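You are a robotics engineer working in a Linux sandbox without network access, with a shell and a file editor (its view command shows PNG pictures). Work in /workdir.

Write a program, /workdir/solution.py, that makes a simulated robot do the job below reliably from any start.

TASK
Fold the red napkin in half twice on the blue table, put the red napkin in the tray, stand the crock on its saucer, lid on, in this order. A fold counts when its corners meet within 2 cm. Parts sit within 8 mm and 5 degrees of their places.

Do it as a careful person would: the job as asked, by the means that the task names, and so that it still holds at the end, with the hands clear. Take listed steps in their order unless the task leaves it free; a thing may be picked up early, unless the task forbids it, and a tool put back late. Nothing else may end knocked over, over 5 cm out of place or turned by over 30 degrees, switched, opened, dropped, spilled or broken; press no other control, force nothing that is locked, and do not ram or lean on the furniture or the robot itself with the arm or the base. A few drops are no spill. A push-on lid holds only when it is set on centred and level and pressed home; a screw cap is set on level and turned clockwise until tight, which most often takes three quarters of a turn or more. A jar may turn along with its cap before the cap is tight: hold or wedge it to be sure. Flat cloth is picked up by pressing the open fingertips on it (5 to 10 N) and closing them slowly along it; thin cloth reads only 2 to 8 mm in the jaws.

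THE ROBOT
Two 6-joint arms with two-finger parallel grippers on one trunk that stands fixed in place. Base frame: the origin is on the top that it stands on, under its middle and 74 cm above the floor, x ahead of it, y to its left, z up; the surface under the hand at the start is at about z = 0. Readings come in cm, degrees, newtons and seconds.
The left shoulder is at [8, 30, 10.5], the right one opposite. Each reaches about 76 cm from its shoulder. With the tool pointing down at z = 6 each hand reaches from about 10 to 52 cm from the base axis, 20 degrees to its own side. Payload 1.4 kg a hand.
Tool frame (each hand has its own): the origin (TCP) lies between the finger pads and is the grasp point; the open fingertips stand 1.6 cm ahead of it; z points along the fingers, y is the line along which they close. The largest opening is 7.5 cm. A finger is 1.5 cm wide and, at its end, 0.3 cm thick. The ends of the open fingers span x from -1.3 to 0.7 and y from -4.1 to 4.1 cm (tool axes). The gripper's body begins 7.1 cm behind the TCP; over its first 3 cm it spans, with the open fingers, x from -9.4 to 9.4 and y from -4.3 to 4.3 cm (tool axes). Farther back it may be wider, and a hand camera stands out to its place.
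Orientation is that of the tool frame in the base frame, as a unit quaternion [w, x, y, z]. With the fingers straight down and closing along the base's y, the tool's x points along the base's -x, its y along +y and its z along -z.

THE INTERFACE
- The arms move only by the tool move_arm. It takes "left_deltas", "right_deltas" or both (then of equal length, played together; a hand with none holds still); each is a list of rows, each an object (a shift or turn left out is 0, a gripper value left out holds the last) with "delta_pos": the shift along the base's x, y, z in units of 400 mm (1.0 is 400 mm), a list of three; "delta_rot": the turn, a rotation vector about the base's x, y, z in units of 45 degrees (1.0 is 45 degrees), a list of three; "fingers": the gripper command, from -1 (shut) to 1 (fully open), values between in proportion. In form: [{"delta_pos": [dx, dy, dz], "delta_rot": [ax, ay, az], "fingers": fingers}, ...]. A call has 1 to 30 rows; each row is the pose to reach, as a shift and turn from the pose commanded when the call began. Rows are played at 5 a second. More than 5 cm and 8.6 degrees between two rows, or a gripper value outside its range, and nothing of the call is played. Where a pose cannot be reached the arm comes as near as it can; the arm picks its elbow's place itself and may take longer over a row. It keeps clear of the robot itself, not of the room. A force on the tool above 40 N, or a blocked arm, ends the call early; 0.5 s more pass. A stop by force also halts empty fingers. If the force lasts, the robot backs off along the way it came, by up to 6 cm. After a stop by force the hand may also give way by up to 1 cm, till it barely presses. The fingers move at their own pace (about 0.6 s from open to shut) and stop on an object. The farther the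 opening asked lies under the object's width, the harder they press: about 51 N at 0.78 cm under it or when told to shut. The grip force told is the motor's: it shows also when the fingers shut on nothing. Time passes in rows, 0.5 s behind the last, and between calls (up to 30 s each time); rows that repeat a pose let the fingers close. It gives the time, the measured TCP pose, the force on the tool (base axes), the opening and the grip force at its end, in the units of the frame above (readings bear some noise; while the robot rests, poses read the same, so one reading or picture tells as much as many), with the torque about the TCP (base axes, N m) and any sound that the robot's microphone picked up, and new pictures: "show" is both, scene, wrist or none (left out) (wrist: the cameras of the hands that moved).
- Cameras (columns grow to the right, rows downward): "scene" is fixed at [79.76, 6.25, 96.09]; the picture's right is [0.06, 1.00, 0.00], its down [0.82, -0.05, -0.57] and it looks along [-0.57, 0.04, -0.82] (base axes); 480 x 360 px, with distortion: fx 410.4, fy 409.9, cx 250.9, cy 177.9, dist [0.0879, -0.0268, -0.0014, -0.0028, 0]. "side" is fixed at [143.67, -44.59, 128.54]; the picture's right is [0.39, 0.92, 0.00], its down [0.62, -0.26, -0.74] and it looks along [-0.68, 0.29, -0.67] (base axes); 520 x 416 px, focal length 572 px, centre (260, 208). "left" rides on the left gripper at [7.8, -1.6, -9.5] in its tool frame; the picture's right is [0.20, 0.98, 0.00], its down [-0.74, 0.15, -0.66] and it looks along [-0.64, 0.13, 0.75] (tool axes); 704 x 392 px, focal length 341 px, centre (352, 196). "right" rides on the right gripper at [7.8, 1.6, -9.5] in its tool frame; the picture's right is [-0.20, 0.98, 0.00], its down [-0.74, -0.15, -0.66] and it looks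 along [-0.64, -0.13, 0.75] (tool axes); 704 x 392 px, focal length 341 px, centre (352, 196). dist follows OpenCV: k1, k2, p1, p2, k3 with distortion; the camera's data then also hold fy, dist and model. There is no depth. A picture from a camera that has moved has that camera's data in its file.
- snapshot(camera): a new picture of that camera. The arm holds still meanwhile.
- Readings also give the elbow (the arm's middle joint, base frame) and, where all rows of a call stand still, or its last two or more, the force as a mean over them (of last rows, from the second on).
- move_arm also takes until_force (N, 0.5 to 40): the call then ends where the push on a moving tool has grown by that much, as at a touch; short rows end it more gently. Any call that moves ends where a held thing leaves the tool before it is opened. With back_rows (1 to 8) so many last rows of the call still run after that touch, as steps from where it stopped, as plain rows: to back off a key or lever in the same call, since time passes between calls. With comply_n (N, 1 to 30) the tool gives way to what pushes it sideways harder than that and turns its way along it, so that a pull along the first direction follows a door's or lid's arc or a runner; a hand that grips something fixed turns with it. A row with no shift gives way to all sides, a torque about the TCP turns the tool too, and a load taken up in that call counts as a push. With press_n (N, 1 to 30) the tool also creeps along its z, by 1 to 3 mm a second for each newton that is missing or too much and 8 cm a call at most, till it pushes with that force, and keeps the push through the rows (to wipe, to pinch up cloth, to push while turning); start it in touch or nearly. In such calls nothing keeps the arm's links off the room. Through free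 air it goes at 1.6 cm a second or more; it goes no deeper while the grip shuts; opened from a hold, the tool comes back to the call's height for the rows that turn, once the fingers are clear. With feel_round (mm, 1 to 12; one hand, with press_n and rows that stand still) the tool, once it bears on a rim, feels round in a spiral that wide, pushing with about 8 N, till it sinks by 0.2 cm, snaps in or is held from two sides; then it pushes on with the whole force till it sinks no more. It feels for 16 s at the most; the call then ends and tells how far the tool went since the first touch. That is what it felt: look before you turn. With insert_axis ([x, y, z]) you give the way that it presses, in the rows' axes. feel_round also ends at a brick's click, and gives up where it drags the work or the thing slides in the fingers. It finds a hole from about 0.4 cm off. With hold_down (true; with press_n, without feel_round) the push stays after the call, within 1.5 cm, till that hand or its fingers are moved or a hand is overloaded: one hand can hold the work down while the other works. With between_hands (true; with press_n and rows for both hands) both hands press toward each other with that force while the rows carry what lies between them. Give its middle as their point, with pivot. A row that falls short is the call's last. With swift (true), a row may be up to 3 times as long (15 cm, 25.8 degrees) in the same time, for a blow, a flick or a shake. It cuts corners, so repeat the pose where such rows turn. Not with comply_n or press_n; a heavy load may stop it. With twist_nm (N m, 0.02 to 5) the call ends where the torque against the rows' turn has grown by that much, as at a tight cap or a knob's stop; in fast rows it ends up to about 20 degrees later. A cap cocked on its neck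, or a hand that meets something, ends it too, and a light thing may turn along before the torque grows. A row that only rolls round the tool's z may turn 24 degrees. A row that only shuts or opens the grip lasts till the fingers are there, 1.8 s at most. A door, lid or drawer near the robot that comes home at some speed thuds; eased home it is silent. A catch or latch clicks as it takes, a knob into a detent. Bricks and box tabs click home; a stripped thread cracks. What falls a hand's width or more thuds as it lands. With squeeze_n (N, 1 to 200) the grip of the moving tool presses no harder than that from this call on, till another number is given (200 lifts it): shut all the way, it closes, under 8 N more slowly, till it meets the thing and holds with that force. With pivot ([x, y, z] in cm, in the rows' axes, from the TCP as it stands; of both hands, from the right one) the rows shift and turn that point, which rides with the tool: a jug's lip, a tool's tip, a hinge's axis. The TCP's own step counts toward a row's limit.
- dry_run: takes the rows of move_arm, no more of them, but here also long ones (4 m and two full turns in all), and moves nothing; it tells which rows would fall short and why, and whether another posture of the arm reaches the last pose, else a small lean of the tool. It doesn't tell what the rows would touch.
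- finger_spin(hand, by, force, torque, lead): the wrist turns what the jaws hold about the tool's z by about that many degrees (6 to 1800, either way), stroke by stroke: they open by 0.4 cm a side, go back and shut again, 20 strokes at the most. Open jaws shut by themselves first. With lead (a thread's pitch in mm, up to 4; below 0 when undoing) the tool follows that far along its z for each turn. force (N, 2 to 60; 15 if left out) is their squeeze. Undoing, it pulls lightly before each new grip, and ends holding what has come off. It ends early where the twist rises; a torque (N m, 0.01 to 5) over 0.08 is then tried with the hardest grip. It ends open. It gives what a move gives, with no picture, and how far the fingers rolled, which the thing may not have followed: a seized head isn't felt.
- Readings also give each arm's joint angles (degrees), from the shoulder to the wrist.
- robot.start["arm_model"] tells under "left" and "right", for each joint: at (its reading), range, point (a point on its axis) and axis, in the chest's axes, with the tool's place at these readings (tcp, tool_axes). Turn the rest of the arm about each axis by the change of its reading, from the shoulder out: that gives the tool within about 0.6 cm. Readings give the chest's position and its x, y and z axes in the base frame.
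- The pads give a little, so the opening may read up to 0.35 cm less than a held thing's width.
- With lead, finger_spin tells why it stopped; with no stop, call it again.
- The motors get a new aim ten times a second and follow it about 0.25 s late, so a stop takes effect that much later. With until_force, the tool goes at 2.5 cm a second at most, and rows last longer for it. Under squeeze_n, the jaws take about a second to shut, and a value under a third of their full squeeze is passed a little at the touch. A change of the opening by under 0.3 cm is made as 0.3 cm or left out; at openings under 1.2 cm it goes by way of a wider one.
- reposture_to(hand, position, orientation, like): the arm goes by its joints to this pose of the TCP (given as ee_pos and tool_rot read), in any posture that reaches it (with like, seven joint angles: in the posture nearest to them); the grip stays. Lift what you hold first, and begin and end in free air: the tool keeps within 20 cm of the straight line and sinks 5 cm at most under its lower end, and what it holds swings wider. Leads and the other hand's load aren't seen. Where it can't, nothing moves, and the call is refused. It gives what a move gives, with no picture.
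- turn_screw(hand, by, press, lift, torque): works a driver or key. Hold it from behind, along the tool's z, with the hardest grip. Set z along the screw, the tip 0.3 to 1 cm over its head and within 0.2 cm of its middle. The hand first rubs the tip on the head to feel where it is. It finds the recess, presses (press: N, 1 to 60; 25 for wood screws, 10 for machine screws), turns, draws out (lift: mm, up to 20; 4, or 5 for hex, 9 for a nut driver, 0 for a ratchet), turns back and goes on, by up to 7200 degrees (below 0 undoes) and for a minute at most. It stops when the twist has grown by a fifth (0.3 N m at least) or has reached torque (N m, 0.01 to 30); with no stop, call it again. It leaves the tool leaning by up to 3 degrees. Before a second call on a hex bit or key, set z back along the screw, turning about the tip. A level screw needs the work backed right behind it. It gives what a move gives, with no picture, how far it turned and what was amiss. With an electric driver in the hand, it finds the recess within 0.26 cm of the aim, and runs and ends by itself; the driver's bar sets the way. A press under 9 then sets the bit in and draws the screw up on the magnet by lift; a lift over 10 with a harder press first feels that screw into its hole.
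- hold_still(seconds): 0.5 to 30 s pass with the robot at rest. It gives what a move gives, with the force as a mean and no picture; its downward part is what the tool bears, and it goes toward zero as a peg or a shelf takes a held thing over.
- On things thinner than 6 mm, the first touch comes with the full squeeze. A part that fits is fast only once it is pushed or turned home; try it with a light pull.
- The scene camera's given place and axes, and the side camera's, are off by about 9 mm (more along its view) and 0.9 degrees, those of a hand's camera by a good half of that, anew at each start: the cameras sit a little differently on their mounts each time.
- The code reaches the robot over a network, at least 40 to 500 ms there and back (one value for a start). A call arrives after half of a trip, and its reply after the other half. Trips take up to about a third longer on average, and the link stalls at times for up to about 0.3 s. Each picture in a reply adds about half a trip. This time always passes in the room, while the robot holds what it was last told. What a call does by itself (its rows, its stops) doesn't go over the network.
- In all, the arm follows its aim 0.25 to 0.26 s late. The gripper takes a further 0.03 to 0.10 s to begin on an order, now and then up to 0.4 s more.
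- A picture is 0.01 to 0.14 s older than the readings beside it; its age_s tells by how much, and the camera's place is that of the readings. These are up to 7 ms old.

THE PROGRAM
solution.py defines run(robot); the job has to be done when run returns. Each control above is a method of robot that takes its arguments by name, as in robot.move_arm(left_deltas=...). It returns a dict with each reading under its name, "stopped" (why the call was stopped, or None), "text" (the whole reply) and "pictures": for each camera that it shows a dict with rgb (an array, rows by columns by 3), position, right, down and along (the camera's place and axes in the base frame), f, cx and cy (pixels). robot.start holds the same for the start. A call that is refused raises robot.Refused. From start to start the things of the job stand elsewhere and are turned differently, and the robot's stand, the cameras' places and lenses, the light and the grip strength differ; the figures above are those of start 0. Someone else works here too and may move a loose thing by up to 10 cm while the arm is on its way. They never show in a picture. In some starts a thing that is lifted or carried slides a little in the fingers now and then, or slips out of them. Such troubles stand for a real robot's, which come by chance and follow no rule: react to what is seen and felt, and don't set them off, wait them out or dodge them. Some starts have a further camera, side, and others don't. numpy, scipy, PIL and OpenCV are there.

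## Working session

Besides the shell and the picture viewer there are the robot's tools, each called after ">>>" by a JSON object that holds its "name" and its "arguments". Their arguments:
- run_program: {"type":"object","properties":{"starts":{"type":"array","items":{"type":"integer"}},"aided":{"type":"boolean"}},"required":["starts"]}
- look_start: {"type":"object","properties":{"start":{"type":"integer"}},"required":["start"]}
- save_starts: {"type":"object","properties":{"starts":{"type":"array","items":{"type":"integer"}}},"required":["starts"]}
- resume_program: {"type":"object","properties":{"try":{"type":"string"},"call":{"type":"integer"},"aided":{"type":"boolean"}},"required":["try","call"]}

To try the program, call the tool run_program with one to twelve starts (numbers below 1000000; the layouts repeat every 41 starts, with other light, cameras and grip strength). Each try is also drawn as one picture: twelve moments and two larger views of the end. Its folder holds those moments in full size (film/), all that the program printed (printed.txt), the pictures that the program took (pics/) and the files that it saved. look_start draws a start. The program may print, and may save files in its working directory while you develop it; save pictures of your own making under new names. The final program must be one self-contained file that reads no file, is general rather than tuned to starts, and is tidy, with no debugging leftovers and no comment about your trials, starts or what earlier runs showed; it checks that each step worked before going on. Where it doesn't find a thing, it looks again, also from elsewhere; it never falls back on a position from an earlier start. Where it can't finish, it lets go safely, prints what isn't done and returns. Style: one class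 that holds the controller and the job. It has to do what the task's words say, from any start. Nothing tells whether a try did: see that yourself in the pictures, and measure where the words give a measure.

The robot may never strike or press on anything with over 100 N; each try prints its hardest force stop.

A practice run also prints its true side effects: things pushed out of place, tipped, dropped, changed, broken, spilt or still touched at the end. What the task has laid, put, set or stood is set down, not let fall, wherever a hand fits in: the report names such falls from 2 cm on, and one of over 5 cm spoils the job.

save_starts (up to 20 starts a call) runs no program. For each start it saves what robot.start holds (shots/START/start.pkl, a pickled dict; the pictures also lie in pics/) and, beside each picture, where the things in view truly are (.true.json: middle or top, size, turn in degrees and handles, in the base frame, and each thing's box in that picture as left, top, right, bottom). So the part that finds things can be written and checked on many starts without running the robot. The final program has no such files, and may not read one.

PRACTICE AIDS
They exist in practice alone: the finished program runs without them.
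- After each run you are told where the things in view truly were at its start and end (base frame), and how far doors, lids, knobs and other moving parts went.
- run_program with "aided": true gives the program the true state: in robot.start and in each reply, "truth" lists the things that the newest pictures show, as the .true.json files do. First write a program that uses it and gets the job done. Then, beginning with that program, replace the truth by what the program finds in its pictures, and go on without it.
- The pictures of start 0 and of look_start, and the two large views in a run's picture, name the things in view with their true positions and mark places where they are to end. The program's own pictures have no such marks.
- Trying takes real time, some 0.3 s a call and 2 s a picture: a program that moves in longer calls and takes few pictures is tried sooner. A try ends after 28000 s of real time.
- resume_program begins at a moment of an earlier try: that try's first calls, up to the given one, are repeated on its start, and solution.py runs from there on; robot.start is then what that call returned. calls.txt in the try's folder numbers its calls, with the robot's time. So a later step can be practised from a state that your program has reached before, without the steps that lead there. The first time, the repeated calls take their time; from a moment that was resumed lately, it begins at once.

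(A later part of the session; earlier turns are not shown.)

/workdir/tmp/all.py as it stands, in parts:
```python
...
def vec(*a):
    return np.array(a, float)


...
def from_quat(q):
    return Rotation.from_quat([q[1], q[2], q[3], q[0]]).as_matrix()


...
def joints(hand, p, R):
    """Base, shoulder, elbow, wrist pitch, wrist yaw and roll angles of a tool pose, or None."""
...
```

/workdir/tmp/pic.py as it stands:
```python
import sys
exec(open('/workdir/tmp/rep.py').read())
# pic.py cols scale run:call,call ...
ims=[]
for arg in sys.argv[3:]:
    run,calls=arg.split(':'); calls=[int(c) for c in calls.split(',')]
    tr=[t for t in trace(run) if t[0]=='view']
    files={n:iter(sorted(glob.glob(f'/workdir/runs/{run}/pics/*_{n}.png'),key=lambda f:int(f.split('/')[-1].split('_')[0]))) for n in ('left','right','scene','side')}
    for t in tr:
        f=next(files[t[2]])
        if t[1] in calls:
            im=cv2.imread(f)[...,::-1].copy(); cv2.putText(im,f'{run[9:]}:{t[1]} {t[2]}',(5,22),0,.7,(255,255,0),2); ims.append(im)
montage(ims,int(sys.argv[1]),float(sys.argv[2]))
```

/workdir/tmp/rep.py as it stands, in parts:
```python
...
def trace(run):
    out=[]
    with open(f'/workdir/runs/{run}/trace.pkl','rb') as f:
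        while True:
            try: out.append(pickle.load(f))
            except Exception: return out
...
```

```bash
cd /workdir; grep -v "^ " runs/014_start1/log.txt | grep -n "" | sed -n 1,400p | awk 'NR>0' | grep -v "nap \|Traceback" | tail -42 | cut -c1-230; echo ------;  grep -v "^ " runs/014_start29/log.txt | grep -A28 "> stack crock" | cut -c1-200
```

```text
71:[172 307s]  locate crock right [ 24.51 -78.45   0.  ] err [ 0.51 -1.05] foot [0.0, 6.5] tilt 0
72:[172 307s]  > move crock [40.0, -73.3, 0.5]
73:[181 316s]      moved soup crock [24.0, -77.4, 3.3] [24.2, -77.4, 3.6] tilt 5
74:[182 318s]      moved soup crock [24.2, -77.4, 3.6] [23.6, -76.9, 3.7] tilt 5
75:[183 319s]      moved soup crock [23.6, -76.9, 3.7] [23.8, -77.3, 4.4] tilt 4
76:[184 320s]      moved soup crock [23.8, -77.3, 4.4] [24.1, -77.7, 5.3] tilt 5
77:[185 321s]      moved soup crock [24.1, -77.7, 5.3] [39.4, -73.3, 7.4] tilt 4
78:[187 323s]      moved soup crock [39.4, -73.3, 7.4] [39.2, -73.1, 5.0] tilt 5
79:[188 324s]      moved soup crock [39.2, -73.1, 5.0] [39.5, -73.1, 4.9] tilt 5
80:[189 325s]      moved soup crock [39.5, -73.1, 4.9] [40.1, -73.4, 5.8] tilt 5
81:[192 327s]      moved soup crock [40.1, -73.4, 5.7] [40.3, -73.6, 4.2] tilt 5
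82:[192 330s]   down right [ 36.08 -76.46   6.22] lag [-0.76  0.05 -1.86] F [6.8, -9.7, 0.6] w 0.65
83:[192 330s]   down [40.3, -73.6, 4.2] [0.4, 8.0] 5
84:[193 330s]      moved soup crock [40.3, -73.6, 4.2] [40.5, -73.6, 3.9] tilt 0
85:[193 330s]      ! move_arm ["right hand out of reach, approached as far as the arm can: row 1 (row 1: the arm can't take that pose from this posture; short by 0.0 cm and 4.0 degre"]
86:[195 333s]      ! move_arm ["right hand out of reach, approached as far as the arm can: row 1 (row 1: the arm can't take that pose from this posture; short by 3.0 cm and 2.0 degre"]
87:[195 334s]  < move True
88:[197 336s]  locate crock right [ 40.19 -73.72   0.5 ] err [-0.31 -0.12] foot [0.6, 7.1] tilt 0
89:[197 336s]  > move crock [40.0, -73.3, 0.5]
90:[207 346s]      moved soup crock [40.5, -73.6, 3.9] [40.4, -73.6, 4.2] tilt 5
91:[208 348s]      moved soup crock [40.4, -73.6, 4.2] [39.6, -72.5, 4.3] tilt 5
92:[209 349s]      moved soup crock [39.6, -72.5, 4.3] [40.2, -73.4, 5.8] tilt 5
93:[211 351s]      moved soup crock [40.4, -73.5, 5.8] [39.5, -72.4, 7.7] tilt 5
94:[213 352s]      moved soup crock [39.5, -72.4, 7.7] [39.3, -72.1, 5.3] tilt 6
95:[214 353s]      moved soup crock [39.3, -72.1, 5.3] [39.5, -72.3, 6.2] tilt 5
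96:[216 355s]      moved soup crock [39.6, -72.4, 6.0] [39.6, -72.5, 5.4] tilt 5
97:[218 356s]      moved soup crock [39.6, -72.5, 5.4] [39.8, -72.9, 4.1] tilt 4
98:[218 358s]   down right [ 34.73 -74.09   7.03] lag [-0.74  0.96 -1.24] F [6.2, -6.8, 4.0] w 0.5
99:[218 358s]   down [39.8, -72.9, 4.1] [0.3, 7.9] 4
100:[219 358s]      ! move_arm ["right hand out of reach, approached as far as the arm can: row 1 (row 1: the arm can't take that pose from this posture; short by 0.0 cm and 3.0 degre"]
101:[221 362s]  < move True
102:[223 365s] ~~~^^^
103:TypeError: unsupported operand type(s) for +: 'NoneType' and 'float'
104:
105:[223 365s] > put_down
107:TypeError: unsupported operand type(s) for +: 'NoneType' and 'float'
108:
109:During handling of the above exception, another exception occurred:
110:
112:TypeError: unsupported operand type(s) for +: 'NoneType' and 'float'
113:
114:[223 365s] real 1339
------
[251 484s] > stack crock saucer 0.50
[253 486s]  locate saucer left [39.4  17.63 -0.  ] err [ 0.2  -0.17] foot [0.0, 1.6] tilt 0
[255 489s]  locate crock right [  9.69 -10.11   0.  ] err [-0.01 -0.01] foot [0.0, 6.5] tilt 0
[255 489s]  > move crock [39.4, 17.6, 0.5]
[257 493s]  < move False
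[259 496s]  locate crock right [  9.73 -10.1    0.  ] err [ 0.03 -0.  ] foot [0.0, 6.5] tilt 0
[261 500s]  locate saucer left [39.39 17.64 -0.  ] err [ 0.19 -0.16] foot [0.0, 1.6] tilt 0
[263 502s]  locate crock right [  9.65 -10.12   0.  ] err [-0.05 -0.02] foot [0.0, 6.5] tilt 0
[263 502s]  > move crock [39.4, 17.6, 0.5]
[265 507s]  < move False
[267 511s]  locate crock right [  9.73 -10.13   0.  ] err [ 0.03 -0.03] foot [0.0, 6.5] tilt 0
[269 514s]  locate saucer left [39.4  17.77 -0.  ] err [ 0.2  -0.03] foot [0.0, 1.6] tilt 0
[271 517s]  locate crock right [  9.67 -10.06   0.  ] err [-0.03  0.04] foot [0.0, 6.5] tilt 0
[271 517s]  > move crock [39.4, 17.8, 0.5]
[273 521s]  < move False
[275 525s]  locate crock right [  9.7  -10.11   0.  ] err [-0.   -0.01] foot [0.0, 6.5] tilt 0
[277 529s]  locate saucer left [39.34 17.64 -0.  ] err [ 0.14 -0.16] foot [0.0, 1.6] tilt 0
[279 531s]  locate crock right [  9.66 -10.09   0.  ] err [-0.04  0.01] foot [0.0, 6.5] tilt 0
[279 531s]  > move crock [39.3, 17.6, 0.5]
[281 536s]  < move False
[283 540s]  locate crock right [  9.77 -10.13   0.  ] err [ 0.07 -0.03] foot [0.0, 6.5] tilt 0
[285 543s]  locate saucer left [39.36 17.68 -0.  ] err [ 0.16 -0.12] foot [0.0, 1.6] tilt 0
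[287 546s]  locate crock right [  9.68 -10.11   0.  ] err [-0.02 -0.01] foot [0.0, 6.5] tilt 0
[287 546s]  > move crock [39.4, 17.7, 0.5]
[289 550s]  < move False
[291 554s]  locate crock right [  9.75 -10.12   0.  ] err [ 0.05 -0.02] foot [0.0, 6.5] tilt 0
[291 554s]  X stack the crock is not centred on the saucer
[291 554s] Traceback (most recent call last):
<run_path>.Unfinished: the crock is not centred on the saucer
```

```bash
cd /workdir; cat dev/p2_vision.py
```

```text
# ---------------------------------------------------------------- cameras and colours

CAMERA_AT = {"left": vec(7.83, -1.6, -9.5), "right": vec(7.83, 1.6, -9.5)}
CAMERA_AXES = {"left": np.array([[0.203, 0.979, 0], [-0.739, 0.153, -0.656], [-0.642, 0.133, 0.755]]),
               "right": np.array([[-0.203, 0.979, 0], [-0.739, -0.153, -0.656], [-0.642, -0.133, 0.755]])}
HAND_LENS = {"f": 340.7, "fy": 340.7, "cx": 352.0, "cy": 196.0, "dist": None}
FINGER = np.array([[0.6, 0, 1.7], [0.6, 0.4, 1.7], [-0.7, 0, 1.7], [0.6, 2.9, -5.9], [0.6, 0, -7.1],
                   [0.6, 2.9, -7.1], [-7, 0, -7.1], [-7, 2.9, -7.1]])


def project(view, points):
    """Pixels and depths of points."""
    d = (np.asarray(points, float) - view["at"]) @ view["axes"].T
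    depth = d[..., 2]
    x, y = d[..., 0] / np.maximum(depth, 0.5), d[..., 1] / np.maximum(depth, 0.5)
    if view["dist"] is not None:
        k1, k2, p1, p2, k3 = view["dist"]
        r2 = np.minimum(x * x + y * y, 1.5)
        k = 1 + r2 * (k1 + r2 * (k2 + r2 * k3))
        x, y = x * k + 2 * p1 * x * y + p2 * (r2 + 2 * x * x), y * k + p1 * (r2 + 2 * y * y) + 2 * p2 * x * y
    return np.stack([view["cx"] + view["f"] * x, view["cy"] + view["fy"] * y], -1), depth


def sample(image, uv, fill=0):
    uv = np.clip(np.asarray(uv, np.float32) - 0.5, -9, 9999)
    if uv.ndim == 2:
        return sample(image, uv[None] + 0.5, fill)[0]
    return cv2.remap(image, uv[..., 0], uv[..., 1], cv2.INTER_LINEAR, borderValue=(fill,) * 4)


def plane(origin, step, shape, z):
    """Points of a level grid; rows run along x and columns along y."""
    i, j = np.indices(shape)
    return np.dstack([origin[0] + i * step, origin[1] + j * step, np.full(shape, float(z))])


def unhidden(at, axes, width, margin):
    """Pixels of a hand camera (placed in the tool frame) that the fingers leave free."""
    free = np.ones((392, 704), np.uint8)
    for side in (-1, 1):
        uv = project(dict(HAND_LENS, at=at, axes=axes), (FINGER + [0, width / 2, 0]) * [1, side, 1])[0]
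        cv2.fillConvexPoly(free, cv2.convexHull(uv.astype(np.int32)), 0)
    free[335:, 150:570] = 0
    return cv2.erode(free, np.ones((2 * margin + 1,) * 2, np.uint8))


def tints(rgb):
    """Log red/green, log blue/green and log brightness, each relative to the blue table."""
    im = cv2.GaussianBlur(rgb.astype(np.float32), (0, 0), 0.6) + 4
    log = np.log(im)
    t = np.dstack([log[..., 0] - log[..., 1], log[..., 2] - log[..., 1], log[..., 1]])
    coarse = t[::3, ::3]
    blue = (coarse[..., 1] - coarse[..., 0] > 0.08) & (coarse[..., 2] > 4.0)
    table = np.median(coarse[blue], axis=0) if blue.sum() > 200 else vec(-0.16, 0.07, 4.66)
    return t - table.astype(np.float32)


def step_up(x, lo, hi):
    return np.clip((x - lo) / (hi - lo), 0, 1)


def materials(t):
    """How much each pixel looks like each material."""
    a, b, light = t[..., 0], t[..., 1], t[..., 2]
    redness, warmth = a + 1.3 * b, a - b
    lit = step_up(light, -1.5, -1.1)
    return {"table": step_up(-warmth, -0.22, -0.12) * step_up(light, -0.9, -0.6),
            "clay": step_up(a, 0.45, 0.58) * step_up(-b, 0.28, 0.38) * step_up(-redness, -0.45, -0.3) * lit,
            "rust": step_up(a, 0.32, 0.45) * step_up(-b, 0.15, 0.25) * step_up(-redness, -0.5, -0.35) * lit,
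            "wood": step_up(-b, 0.3, 0.4) * step_up(a, 0.24, 0.3) * step_up(-a, -0.6, -0.5) * step_up(light, -0.8, -0.5),
            "cream": step_up(-b, 0.08, 0.15) * step_up(b, -0.42, -0.35) * step_up(-a, -0.36, -0.3) * step_up(light, -0.1, 0.15),
            "glaze": step_up(-b, 0.15, 0.22) * step_up(b, -0.48, -0.4) * step_up(-a, -0.42, -0.35) * lit,
            "red": step_up(redness, 0.25, 0.45) * step_up(a, 0.45, 0.6) * step_up(light + a, -1.1, -0.7)}


# ---------------------------------------------------------------- the tray and the crockery

SIZES = {"saucer": (7.0, 1.6), "lid": (5.4, 4.0), "crock": (5.3, 6.5)}  # radius and height
RIMS = {"saucer": (7.0, 1.5), "lid": (5.4, 1.2), "crock": (4.75, 6.5)}  # the same of the edge that is measured
# Of a grasp: how far aside and how high it lies, its depth past the TCP, the opening before and the least after it.
GRASPS = {"crock": (5.0, 5.3, 0.3, 3.2, 0.1), "lid": (0.0, 3.4, 0.7, 5.0, 0.8)}
WELL, SEAT = 0.5, 5.7  # height of the crock's foot on the saucer, and of the lid's foot over the crock's
TRAY = (12.5, 2.0)  # mean half side and height of its rim
STUFF = {"saucer": "cream", "lid": "clay", "crock": "glaze", "tray": "wood"}  # what lies inside that edge
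MAP_ORIGIN, MAP_STEP, MAP_SHAPE = (-12.0, -100.0), 0.5, (200, 400)


def ring(middle, radius, z=0.0):
    a = np.linspace(0, 2 * np.pi, 48, endpoint=False)
    return np.c_[middle[0] + radius * np.cos(a), middle[1] + radius * np.sin(a), np.full(48, z)]


def outline(name, place):
    """Points round a thing's rim; place is its foot's x, y and z or, of the tray, x, y, turn and excess length."""
    if name in RIMS:
        return ring(place, RIMS[name][0], place[2] + RIMS[name][1])
    s = np.linspace(-0.85, 0.85, 16)
    one = np.ones(16)
    rim = np.vstack([np.c_[one, s], np.c_[-s, one], np.c_[-one, -s], np.c_[s, -one]])
    rim = rim * (TRAY[0] + vec(1, -1) * place[3])
    return np.c_[rim, np.full(64, TRAY[1])] @ turn(UP, place[2]).T + vec(place[0], place[1], 0)


def overhead(view, kinds, z):
    """Material maps of a picture, drawn on the level at height z; zero where it shows nothing."""
    points = plane(MAP_ORIGIN, MAP_STEP, MAP_SHAPE, z)
    uv, depth = project(view, points)
    steep = (view["at"][2] - z) / np.linalg.norm(points - view["at"], axis=2)
    seen = sample(view["free"].astype(np.float32), uv) * (depth > 3) * (steep > 0.35)
    return [(sample(view["is"][k], uv) * seen).astype(np.float32) for k in kinds]


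def band(image, inner, outer):
    r = np.hypot(*(np.indices((41, 41)) - 20.0)) * MAP_STEP
    kernel = ((r >= inner) & (r <= outer)).astype(np.float32)
    return cv2.filter2D(image, -1, kernel / kernel.sum(), borderType=cv2.BORDER_CONSTANT)


def likeness(view, name):
    """Map of how well the picture shows the thing at each place, from 0 to 1."""
    if name == "crock":
        glaze, rust, table = overhead(view, ("glaze", "rust", "table"), 6.3)
        fit = np.clip(band(glaze - table - rust, 0, 4), 0, 1) * np.minimum(1, 3 * band(rust, 4.4, 6.2))
        return np.clip(fit, 0, 1) * np.clip(2.5 * band(table, 6.5, 8.5), 0, 1)
    if name == "napkin":
        red, table = overhead(view, ("red", "table"), 2)
        return np.clip(4 * band(red, 0, 6), 0, 1) * np.clip(1 - band(table, 0, 4), 0, 1)
    stuff, table = overhead(view, (STUFF[name], "table"), 1.5)
    if name == "tray":
        return np.clip(band(stuff - 2 * table, 0, 10), 0, 1)
    r = RIMS[name][0]
    return np.clip(band(stuff - table, 0, r - 0.5), 0, 1) * np.clip(1.3 * band(table - stuff, r + 0.8, r + 2.5), 0, 1)


def spot(views, name, taken=()):
    """Where the pictures best agree on a thing, or None."""
    maps = [likeness(v, name) for v in views]
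    xy = plane(MAP_ORIGIN, MAP_STEP, MAP_SHAPE, 0)[..., :2]
    total = cv2.GaussianBlur(sum(cv2.dilate(m, np.ones((7, 7))) ** 2 for m in maps), (0, 0), 3)
    for place, radius in taken:
        total[np.linalg.norm(xy - place[:2], axis=2) < radius] = 0
    peak = xy[np.unravel_index(total.argmax(), total.shape)]
    weight = sum(m ** 3 for m in maps) * (np.linalg.norm(xy - peak, axis=2) < (8 if name == "tray" else 4))
    if total.max() < 0.15 or weight.sum() <= 0:
        return None
    place = (xy * weight[..., None]).sum((0, 1)) / weight.sum()
    return tray_turn(views, place) if name == "tray" else vec(*place, 0)


def tray_turn(views, near):
    """The tray's middle and turn, from a rough middle."""
    evidence = sum(w - t for w, t in (overhead(v, ("wood", "table"), 1.5) for v in views))
    i, j = np.round((near - MAP_ORIGIN) / MAP_STEP).astype(int)
    patch = np.tanh(np.pad(evidence, 50)[i:i + 101, j:j + 101])
    grid = (np.indices((69, 69)) - 34.0).transpose(1, 2, 0) * MAP_STEP
    best = (-np.inf,)
    for angle in range(-45, 45, 3):
        inside = np.abs(grid @ turn(UP, angle)[:2, :2]).max(2) < TRAY[0]
        fit = cv2.matchTemplate(patch, inside.astype(np.float32), cv2.TM_CCORR)
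        shift = np.array(np.unravel_index(fit.argmax(), fit.shape)) - 16
        best = max(best, (fit.max(), *(MAP_ORIGIN + (np.array([i, j]) + shift) * MAP_STEP), angle))
    return vec(*best[1:], 0)


def rim_edges(view, name, place, reach):
    """Rim points that the picture shows: their indices, pixels and normals."""
    rim = outline(name, place)
    uv, depth = project(view, rim)
    along = project(view, rim + 0.01 * (np.roll(rim, -1, 0) - np.roll(rim, 1, 0)))[0] - uv
    if name == "tray":
        along = project(view, rim + 0.01 * np.repeat(rim[1::16] - rim[::16], 16, axis=0))[0] - uv
    normal = np.c_[-along[:, 1], along[:, 0]] / (np.linalg.norm(along, axis=1)[:, None] + 1e-9)
    offsets = np.arange(-reach - 4, reach + 4.1, 0.5)
    line = uv[:, None] + normal[:, None] * offsets[:, None]
    warm, free = sample(view["warm"], line), sample(view["free"], line)
    stuff, table = sample(view["is"][STUFF[name]], line), sample(view["is"]["table"], line)
    inner = np.maximum(stuff[:, 2:-14], stuff[:, 5:-11])
    outer = np.maximum(table[:, 16:], warm[:, 16:] < -2)
    if name == "lid":
        outer = np.maximum(outer, sample(view["is"]["glaze"], line)[:, 16:])
    if name == "crock":
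        warm, rust = -60 * sample(view["tints"][..., 0], line), sample(view["is"]["rust"], line)
        outer = np.maximum(rust[:, 10:-6], rust[:, 12:-4])
    drop = (warm[:, 6:-10] - warm[:, 10:-6]) * (inner > 0.4) * (outer > 0.4) * free[:, 16:] * free[:, :-16]
    rows = np.arange(len(rim))
    k = np.clip(drop.argmax(1), 1, drop.shape[1] - 2)
    a, m, b = drop[rows, k - 1], drop[rows, k], drop[rows, k + 1]
    found = uv + normal * (offsets[8 + k] + 0.5 * np.clip(0.5 * (a - b) / (a - 2 * m + b - 1e-6), -0.5, 0.5))[:, None]
    # On the near side the wall under the rim would be taken for it.
    outward = rim - vec(place[0], place[1], rim[0, 2])
    sight = view["at"] - rim
    facing = (outward * sight).sum(1) / np.linalg.norm(outward, axis=1) / sight[:, 2]
    limit = 0.3 if name == "tray" else 1.5
    good = (m > 7) & (depth > 4) & (facing < limit) & (sight[:, 2] > 0.4 * np.linalg.norm(sight, axis=1))
    return rows[good], found[good], normal[good]


def measure(views, name, place):
    """A thing's place fitted to its rim in the pictures, from a rough one; None if it is not there."""
    place = np.array(place, float)
    free = 3 if name == "tray" else 2

    def misfit(x):
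        rim = outline(name, np.r_[x, place[free:]])
        return np.concatenate([((project(v, rim[k])[0] - uv) * normal).sum(1) for v, k, uv, normal in seen])
    for reach in (22, 10, 5):
        seen = [(v, *rim_edges(v, name, place, reach)) for v in views]
        if sum(len(s[1]) for s in seen) < 12:
            return None
        fit = optimize.least_squares(misfit, place[:free], loss="cauchy", f_scale=reach / 4)
        place[:free] = fit.x
    snug = np.concatenate([s[1] for s in seen])[np.abs(fit.fun) < 2.5]
    return place if len(set(snug)) >= 14 else None


def fingertips(view):
    """Pixels of the two open fingertips in a hand picture, where they stand out."""
    grey = cv2.GaussianBlur(view["rgb"].max(2), (0, 0), 0.8).astype(np.float32)
    camera = dict(HAND_LENS, at=CAMERA_AT[view["name"]], axes=CAMERA_AXES[view["name"]])
    found = {}
    for side in (-1, 1):
        u, v = project(camera, tip_point(side, view["width"]))[0].astype(int)
        patch = grey[v - 42:v + 75, u - 55:u + 55]
        dark = np.percentile(patch[-25:], 15)
        level = min(dark + 28, (dark + np.percentile(patch[:40], 30)) / 2)
        count, labels = cv2.connectedComponents((patch < level).astype(np.uint8))
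        if not labels[-1].any() or level < dark + 14:
            continue
        rows, cols = np.nonzero(labels == np.bincount(labels[-1][labels[-1] > 0]).argmax())
        top = rows.min()
        if top > 2 and (rows == top + 6).sum() < 18 and 10 < (rows == top + 25).sum() < 42:
            found[side] = vec(cols[rows < top + 3].mean() + u - 54.5, top + v - 42)
    return found


def tip_point(side, width):
    return vec(0.5, side * (width / 2 + 0.22), 1.63)
```

```bash
cd /workdir; rm -f tmp/m.png; python3 tmp/maps.py 014 150 11 0 2 3 5 9 11 13 22 1 6 19 29; python3 -c "
import cv2; print(cv2.imread('/workdir/tmp/m.png').shape)"
```

```text
(3000, 1650, 3)
```

View /workdir/tmp/m.png

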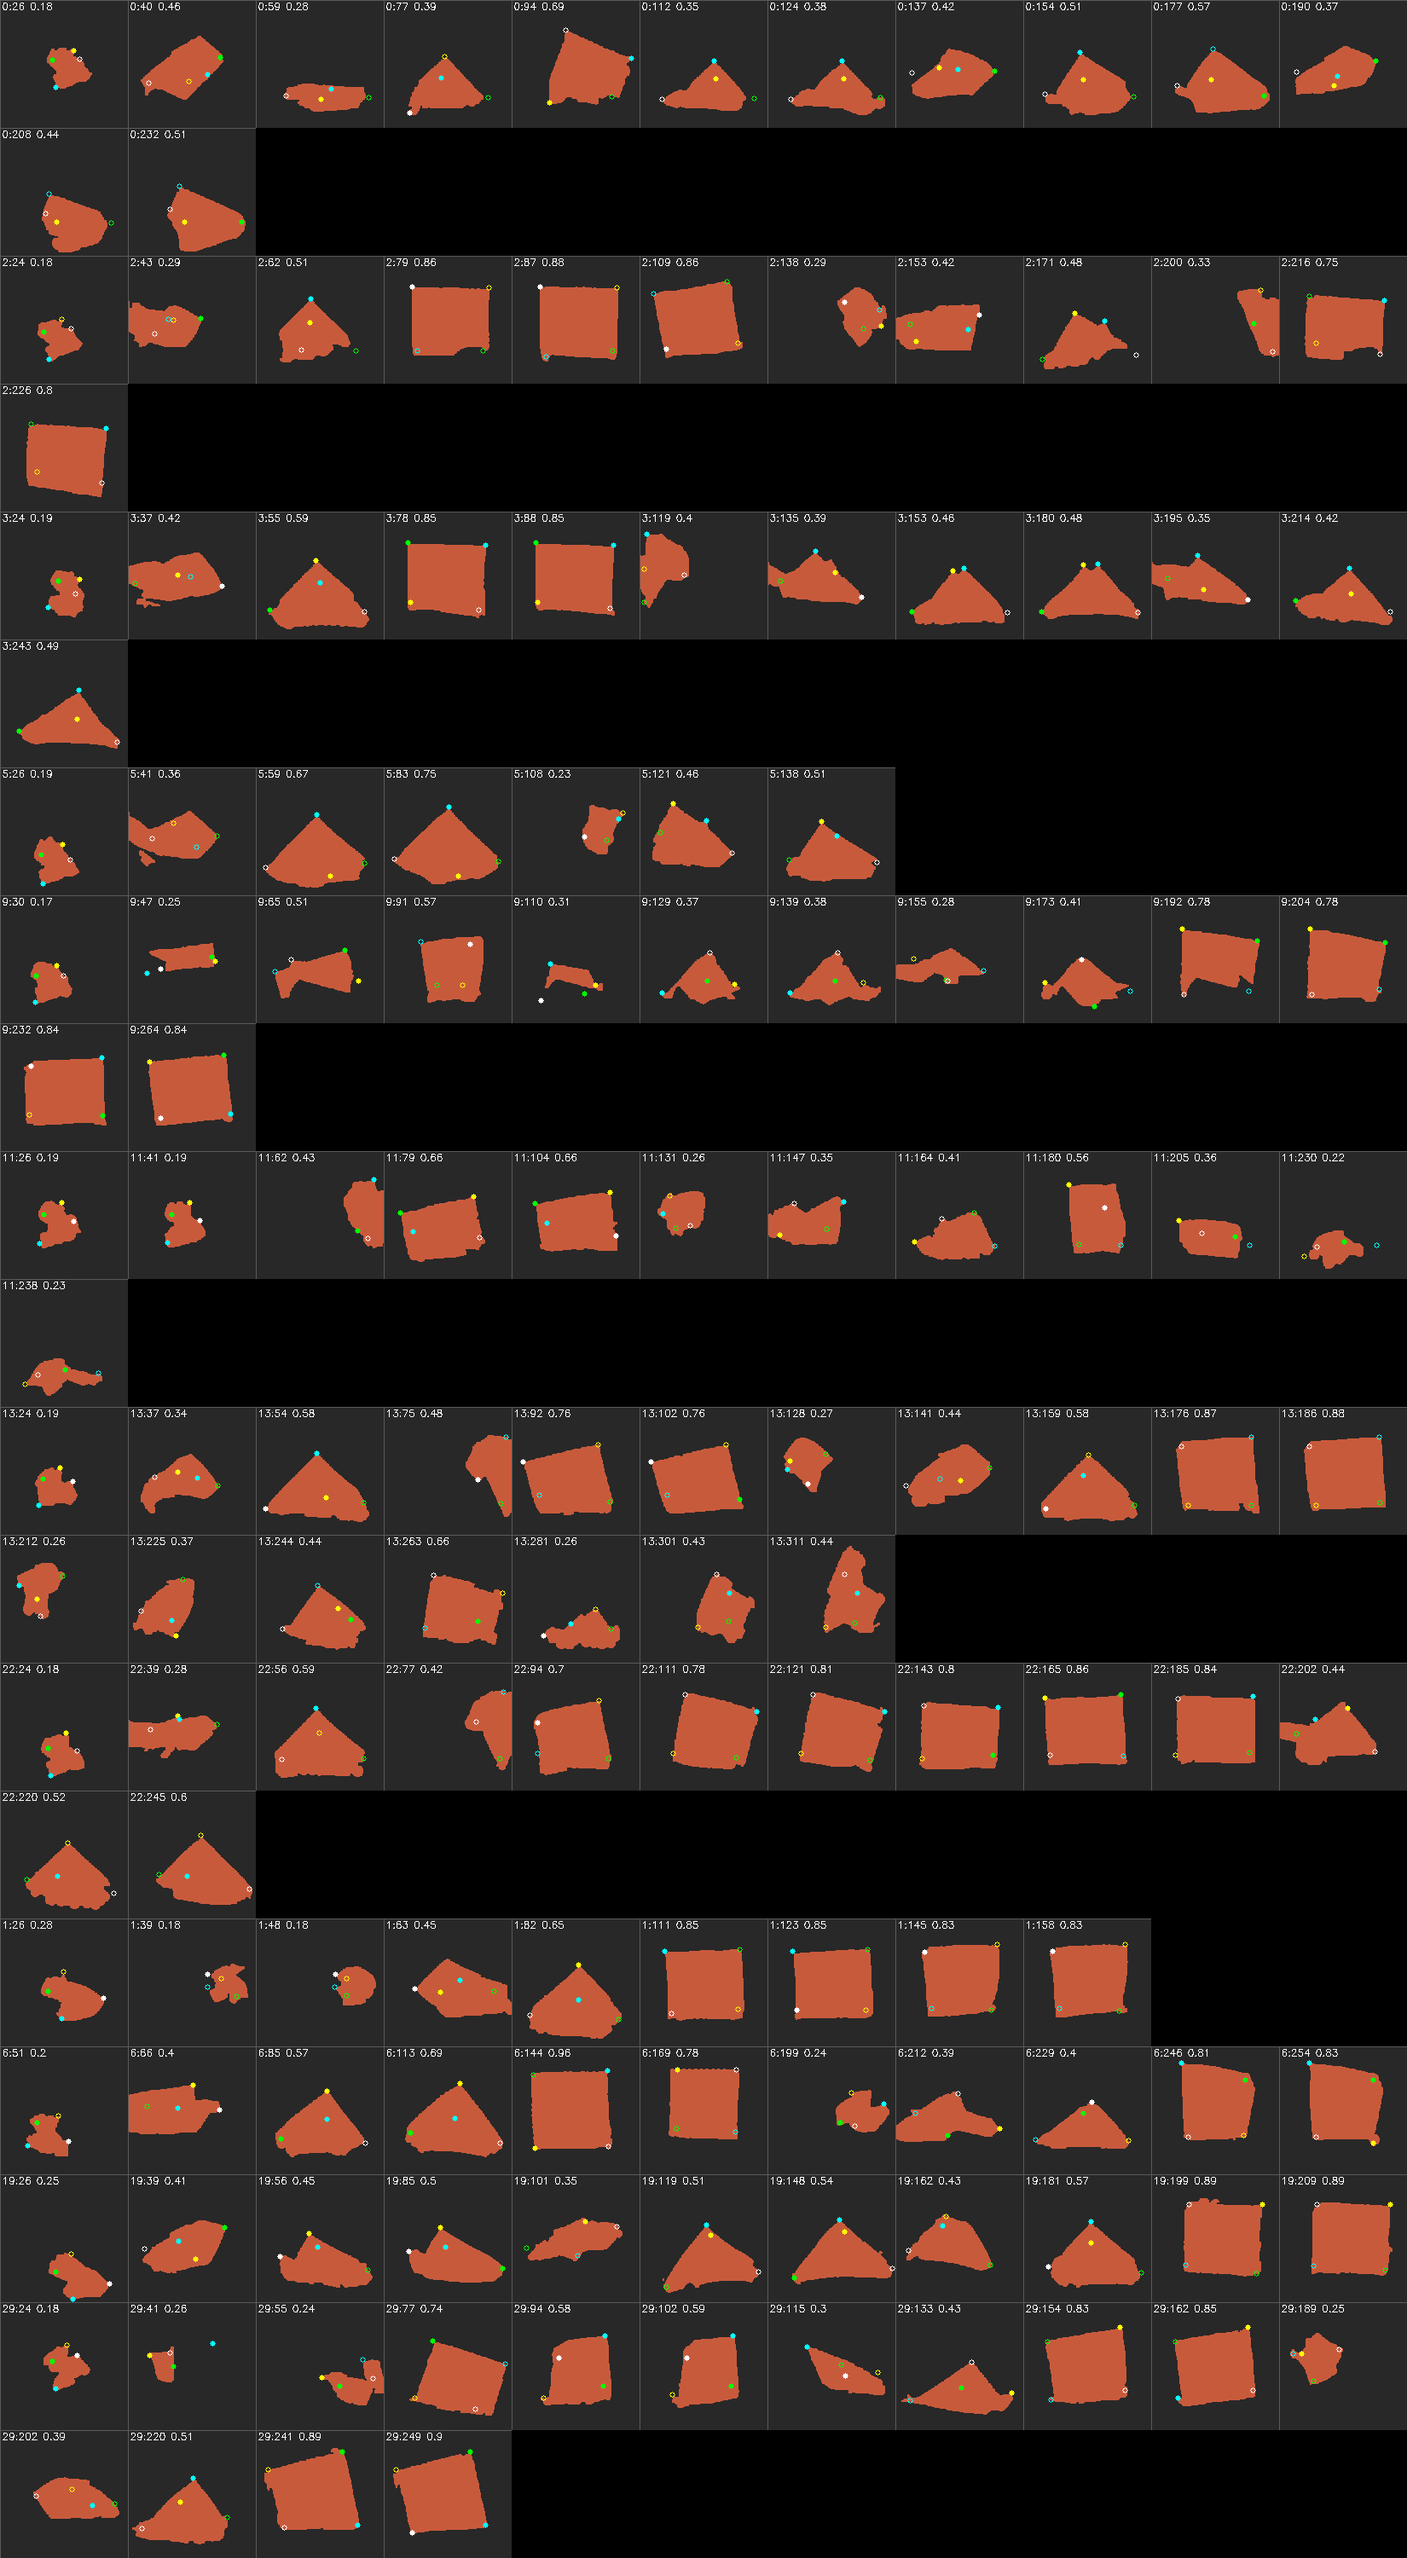

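```bash
cd /workdir; rm -f tmp/m.png; python3 tmp/pic.py 2 0.8 014_start29:255,257 014_start1:174,186; cat tmp/rep.py; python3 - <<'E'
exec(open('/workdir/tmp/rep.py').read())
for t in trace('014_start1'):
    if t[0]=='move' and 215<=t[1]: print(t[1],t[3]['right_joint angles'],np.round(t[2]['right']) if t[2]['right'] is not None else None,t[3]['right_ee_pos'])
E
```

```text
import json,glob,pickle,sys,os
open('/workdir/tmp/all.py','w').write(''.join(open(_f).read() for _f in sorted(glob.glob('/workdir/dev/p[0-9]*.py')))); exec(compile(open('/workdir/tmp/all.py').read(),'/workdir/tmp/all.py','exec'))
np.set_printoptions(precision=2,suppress=True,linewidth=200)
NAMES = {"saucer": "saucer", "lid": "crock lid", "crock": "soup crock", "tray": "tray", "napkin": "red napkin"}
def things(s):
    T={}
    for f in glob.glob(f'/workdir/shots/{s}/pics/*.true.json') or glob.glob(f'/workdir/shots/{s%41}/pics/*.true.json'):
        for t in json.load(open(f))['things']: T[t['name']]=t
    return T
class FakeRobot:
    def __init__(s,start): s.start=start
def trace(run):
    out=[]
    with open(f'/workdir/runs/{run}/trace.pkl','rb') as f:
        while True:
            try: out.append(pickle.load(f))
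            except Exception: return out
def replay(run,calls=None,fresh=False):
    """job, views as they were (or with zero errors when fresh)"""
    tr=[t for t in trace(run) if t[0]=='view']; j=Job(FakeRobot(tr[0][4])); V=[]
    files={n:iter(sorted(glob.glob(f'/workdir/runs/{run}/pics/*_{n}.png'),key=lambda f:int(f.split('/')[-1].split('_')[0]))) for n in ('left','right','scene','side')}
    for _,call,name,pic,state,errors,places,truth in tr:
        f=next(files[name])
        if calls is not None and call not in calls: continue
        j.state=state
        if not fresh: j.errors=errors; j.places=places
        v=j.view(name,dict(pic,rgb=cv2.imread(f)[...,::-1].copy())); v['call']=call; v['truth']=truth; v['places']=places; V.append(v)
    return j,V
def montage(ims,cols,scale=1,out='/workdir/tmp/m.png'):
    ims=[cv2.resize(i,None,fx=scale,fy=scale,interpolation=cv2.INTER_AREA if scale<1 else cv2.INTER_CUBIC) for i in ims]
    H=max(i.shape[0] for i in ims);W=max(i.shape[1] for i in ims); M=np.zeros((-(-len(ims)//cols)*H,cols*W,3),np.uint8)
    for k,i in enumerate(ims): M[k//cols*H:k//cols*H+i.shape[0],k%cols*W:k%cols*W+i.shape[1]]=i if i.ndim==3 else i[...,None]
    cv2.imwrite(out,M[...,::-1])
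215 [-54.0, 45.0, 0.0, 52.8, 58.0, 99.2, 14.4] [-54.  43.  51.  56.  -9.  14.] [35.13, -72.75, 8.12]
216 [-54.0, 44.9, 0.0, 54.4, 56.2, 99.2, 14.4] [-54.  43.  53.  54.  -9.  15.] [35.2, -72.85, 7.52]
218 [-54.0, 42.7, 0.0, 60.8, 50.1, 99.2, 14.3] [-54.  42.  61.  47.  -9.  15.] [35.25, -73.01, 6.63]
219 [-54.0, 42.8, 0.0, 60.7, 50.3, 99.3, 14.3] [-54.  42.  61.  47.  -9.  15.] [35.26, -72.95, 6.6]
220 [-53.9, 46.9, 0.0, 42.2, 63.4, 99.3, 14.3] [-54.  43.  51.  59.  -9.  14.] [35.93, -73.77, 11.65]
221 [-53.7, 54.0, 0.0, 16.4, 75.9, 99.5, 14.3] [-54.  44.  37.  66.  -9.  14.] [36.71, -74.64, 17.57]
222 [-61.4, 52.1, 0.0, 16.2, 72.6, 84.5, 97.6] [-62.  41.  38.  62.   6.  98.] [39.28, -78.66, 23.42]
```

View /workdir/tmp/m.png

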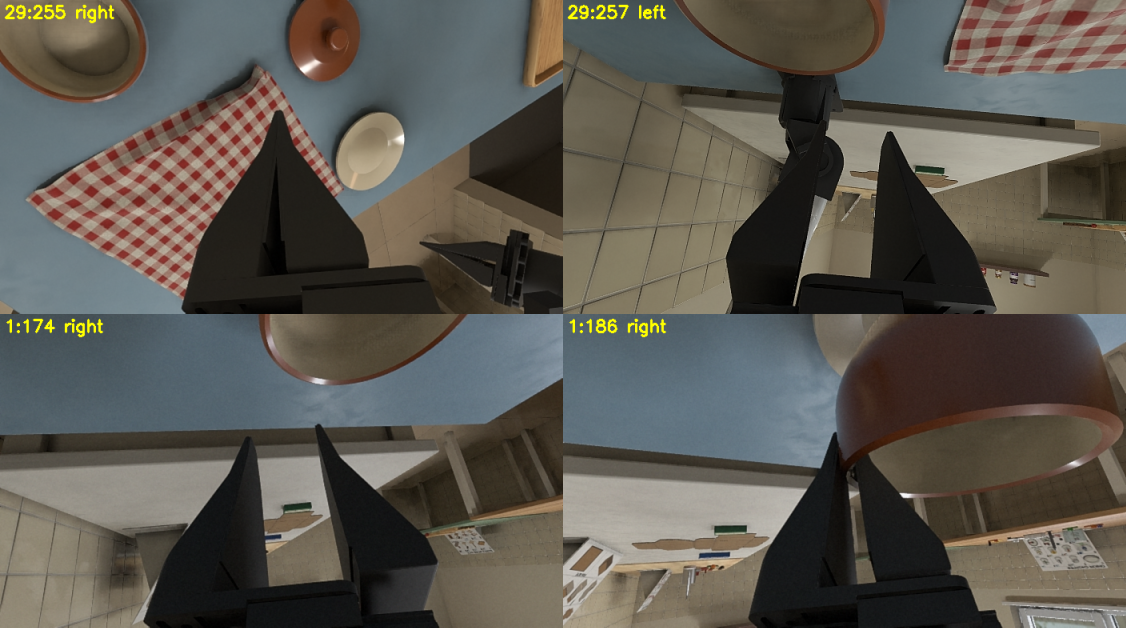

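```bash
cd /workdir; grep -h " ! " runs/014_start*/log.txt | sed 's/^\[[^]]*\] *//' | cut -c1-110 | sort | uniq -c | sort -rn | head -20; grep -n " ! \| X " runs/014_start1/log.txt | cut -c1-260; python3 - <<'E'
exec(open('/workdir/tmp/rep.py').read())
for t in trace('014_start1'):
    if t[0]=='move' and 140<=t[1]<=196:
        h='right'; q=joints(h,vec(*t[3][h+'_ee_pos']),from_quat(t[3][h+'_tool_rot']))
        print(t[1],np.round(t[2][h]),np.round(q-t[2][h],1),t[3][h+'_force'])
E
sed -n 190,197p runs/014_start1/calls.txt | cut -c1-400
```

```text
      4 ! move_arm ["right hand out of reach, approached as far as the arm can: row 1 (row 1: the arm can't take that 
      4 ! move_arm ["left hand out of reach, approached as far as the arm can: row 14 (row 14: the arm would meet the 
      3 ! move_arm ['stopped in row 2 (right hand): the held thing left the tool; the commanded pose is now the measur
      3 ! move_arm ['stopped in row 2 (left hand): the held thing left the tool; the commanded pose is now the measure
      2 ! move_arm ["left hand out of reach, approached as far as the arm can: row 15 (row 15: the arm would meet the 
      1 ! move_arm ['stopped in row 18 (left hand): the held thing left the tool; the commanded pose is now the measur
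      1 ! move_arm ['right hand out of reach, approached as far as the arm can: row 3 (row 3: joint 4 at its end (1 is
      1 ! move_arm ['left hand out of reach, approached as far as the arm can: row 12 (row 12: the arm would meet the 
      1 ! move_arm ['left hand out of reach, approached as far as the arm can: row 11 (row 11: the arm would meet the 
      1 ! move_arm ["left hand out of reach, approached as far as the arm can: row 2 (row 2: the arm would meet the ro
      1 ! move_arm ["left hand out of reach, approached as far as the arm can: row 17 (row 17: the arm would meet the 
      1 ! move_arm ["left hand out of reach, approached as far as the arm can: row 1 (row 1: the arm can't take that p
12:[39 69s]   X open_out the napkin could not be pinched
13:[39 69s]  X spread the napkin could not be pinched
50:[136 254s]      ! move_arm ["left hand out of reach, approached as far as the arm can: row 1 (row 1: the arm can't take that pose from this posture; short by 0.0 cm and 6.0 degree"]
55:[151 278s]   X lay_again a hand did not get to the napkin
56:[151 278s]  X spread a hand did not get to the napkin
62:[164 296s]   X lay_again a hand did not get to the napkin
63:[164 296s]  X spread a hand did not get to the napkin
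91:[193 330s]      ! move_arm ["right hand out of reach, approached as far as the arm can: row 1 (row 1: the arm can't take that pose from this posture; short by 0.0 cm and 4.0 degre"]
92:[195 333s]      ! move_arm ["right hand out of reach, approached as far as the arm can: row 1 (row 1: the arm can't take that pose from this posture; short by 3.0 cm and 2.0 degre"]
106:[219 358s]      ! move_arm ["right hand out of reach, approached as far as the arm can: row 1 (row 1: the arm can't take that pose from this posture; short by 0.0 cm and 3.0 degre"]
142 [  27.  -14.   74.   80.  -30. -101.] [-2.2 -1.7  1.8 -1.6  3.7 -2.1] [-1.0, -2.1, -3.8]
144 [-37.  16.  90.  71.  26.  61.] [ 0.5  0.6 -2.8  1.7 -2.3 -0.7] [0.2, 0.2, 2.3]
146 [-20. -15.  65.  80.   0.   0.] [-0.5 -0.9  2.6 -2.9 -0.5  0. ] [-1.6, 1.5, -7.3]
147 [-11.  40.  55.  84.  -1. -58.] [-0.9 -2.9  3.8 -2.9  0.5 -0.5] [-12.9, 1.0, -4.2]
148 [-11.  43.  65.  74.  -0. -58.] [-0.7 -2.3  1.8 -2.   0.4 -0.5] [2.5, -0.9, 2.3]
149 [-10.  45.  64.  76.  -1. -57.] [-0.9 -2.2  3.2 -3.   0.6 -1. ] [-8.8, 0.3, -1.7]
150 [-10.  45.  62.  77.  -1. -57.] [-0.9 -1.8  2.5 -2.8  0.8 -1.4] [-11.4, 1.7, -3.0]
151 [-10.  42.  52.  87.  -1. -57.] [-0.8 -1.   3.9 -3.6  0.7 -1.2] [0.3, -0.8, -4.3]
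152 [-10.  38.  53.  86.  -2. -56.] [-0.8 -0.5  3.4 -3.2  0.6 -1.2] [-0.4, -0.1, -2.4]
153 [-20. -15.  65.  80.   0.   0.] [ 0.2 -1.   1.7 -1.7 -1.8 -0.5] [-2.3, -0.7, -3.3]
154 [-15.  -1.  83.  85.  36.  47.] [-0.4 -0.  -1.5  0.2 -2.2 -0.8] [-0.5, -0.6, 1.4]
157 [-17.   9.  91.  77.  37. 109.] [-0.   1.8 -3.3  3.2 -1.1 -1.9] [-1.9, 1.5, 1.1]
159 [-20. -15.  65.  80.   0.   0.] [ 0.6 -0.6  2.3 -1.3 -1.3  0.1] [3.3, 2.1, 2.0]
160 [-11.  41.  53.  85.  -1. -59.] [-0.8 -2.5  3.5 -2.9  0.6 -0.5] [-13.5, 1.1, -5.3]
161 [-11.  44.  64.  74.  -0. -59.] [-0.7 -2.6  2.3 -2.4  0.5 -0.4] [7.5, -2.5, 2.5]
162 [-10.  46.  62.  76.  -1. -58.] [-0.8 -2.3  2.8 -2.8  0.8 -1. ] [-8.9, 0.8, -2.2]
163 [-10.  46.  62.  76.  -1. -58.] [-0.8 -2.3  2.9 -2.9  0.9 -1. ] [-5.9, -0.2, -1.4]
164 [-10.  42.  52.  86.  -1. -58.] [-0.9 -0.2  2.7 -2.9  0.9 -0.9] [-7.2, 0.5, -3.4]
165 [-10.  39.  52.  86.  -1. -58.] [-0.8 -0.6  3.5 -3.3  0.7 -0.9] [8.4, -1.5, 0.8]
166 [-20. -15.  65.  80.   0.   0.] [ 0.2 -0.4  1.2 -1.7 -1.9 -0.6] [1.5, 2.1, 4.0]
167 [-20. -15.  65.  79.   0.   0.] [ 0.4 -0.2  1.2 -1.4 -2.1 -0.4] [1.3, 0.4, 3.6]
168 [-20. -15.  65.  80.   0.   0.] [ 0.4 -0.9  2.2 -2.  -2.1 -0.4] [0.1, -0.6, 0.9]
169 [-62.  47.  44.  58.  15.  96.] [ 0.3  3.4 -7.   5.2 -1.4 -0.7] [-3.9, 7.5, -2.6]
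171 [-89.  48.  39.  66.  42.  88.] [  0.    5.3 -11.5   7.2  -1.7  -0.9] [1.3, 13.5, -5.4]
173 [-73.  40.  50.  62.   2.  -5.] [ 0.1  0.5  1.4 -1.4 -0.6  0.5] [-1.4, 2.7, -1.9]
175 [-74.  35.  69.  48.   2.  -5.] [ 0.4  1.   0.1 -0.8 -0.7  0.3] [-0.7, -0.8, -1.2]
176 [-74.  34.  69.  49.   3.  -5.] [ 0.6  1.   0.3 -1.7 -1.2  0.6] [2.8, -6.6, 0.2]
177 [-74.  34.  68.  50.   3.  -6.] [ 0.7  0.7  0.7 -2.2 -1.7  0.6] [1.4, -3.2, -0.4]
178 [-74.  34.  76.  41.   3.  -6.] [ 0.6  0.5  0.  -1.  -1.6  0.3] [1.7, -5.2, 1.9]
179 [-74.  36.  76.  42.   4.  -5.] [ 0.7 -0.5  0.9 -1.5 -2.1 -0.1] [-0.9, 4.8, 0.2]
180 [-74.  37.  75.  42.   4.  -5.] [ 0.7 -1.1  1.5 -1.9 -1.9  0.1] [-1.0, 7.0, -1.1]
181 [-74.  37.  75.  42.   4.  -5.] [ 0.6 -1.   1.6 -1.8 -1.9 -0. ] [-1.0, 6.0, -0.1]
182 [-74.  35.  72.  45.   2.  -5.] [ 0.3  0.3  2.1 -0.7 -1.4 -0. ] [0.8, -2.2, -1.6]
183 [-74.  35.  70.  45.   3.  -5.] [ 0.4  0.6  2.9 -1.2 -2.6 -0. ] [-2.4, 10.6, -6.8]
184 [-74.  35.  69.  46.   5.  -5.] [ 0.7  0.8  2.2 -0.9 -3.3  0. ] [0.9, -2.7, -4.1]
185 [-56.  53.  34.  66.   2.  -5.] [ 0.1 -0.8  4.1 -1.9 -1.8 -0.5] [-10.4, 14.7, -8.4]
187 [-56.  50.  42.  59.   2.  -5.] [ 0.1  1.4  1.7  0.  -1.9 -0.4] [7.1, -10.8, 0.1]
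188 [-56.  49.  44.  57.   4.  -4.] [ 0.2  1.5  3.2 -1.1 -2.8 -0.7] [10.0, -16.0, -0.2]
189 [-56.  49.  44.  57.   5.  -4.] [ 0.3  1.8  2.1 -0.1 -2.9 -0.6] [-5.5, 7.9, -6.3]
190 [-56.  48.  45.  56.   5.  -4.] [ 0.4  1.9  1.6  0.2 -3.1 -0.6] [5.4, -8.4, -1.3]
192 [-56.  46.  54.  48.   5.  -4.] [ 0.3  1.4  0.8  0.2 -2.8 -0.5] [6.8, -9.7, 0.6]
193 [-56.  46.  54.  48.   5.  -4.] [ 0.3  1.7  0.6  0.5 -2.8 -0.6] [0.6, 0.1, -0.2]
194 [-56.  49.  44.  57.   2.  -5.] [  0.3   8.  -19.7  11.5  -0.1   0.1] [-6.6, 10.3, -3.7]
195 [-56.  45.  38.  59.   2.  -5.] [  0.1  14.1 -20.1  13.   -0.2   0.1] [-4.0, 4.9, -1.2]
196 [-62.  41.  38.  62.   6.  98.] [ 0.3 -1.4  5.6 -3.3  0.2 -0.4] [7.2, -14.2, 7.1]
190 327.1 s move_arm
191 327.3 s snapshot
192 329.7 s move_arm
193 332.0 s move_arm
194 333.1 s move_arm
195 334.0 s move_arm
196 336.5 s move_arm
197 336.6 s snapshot
```

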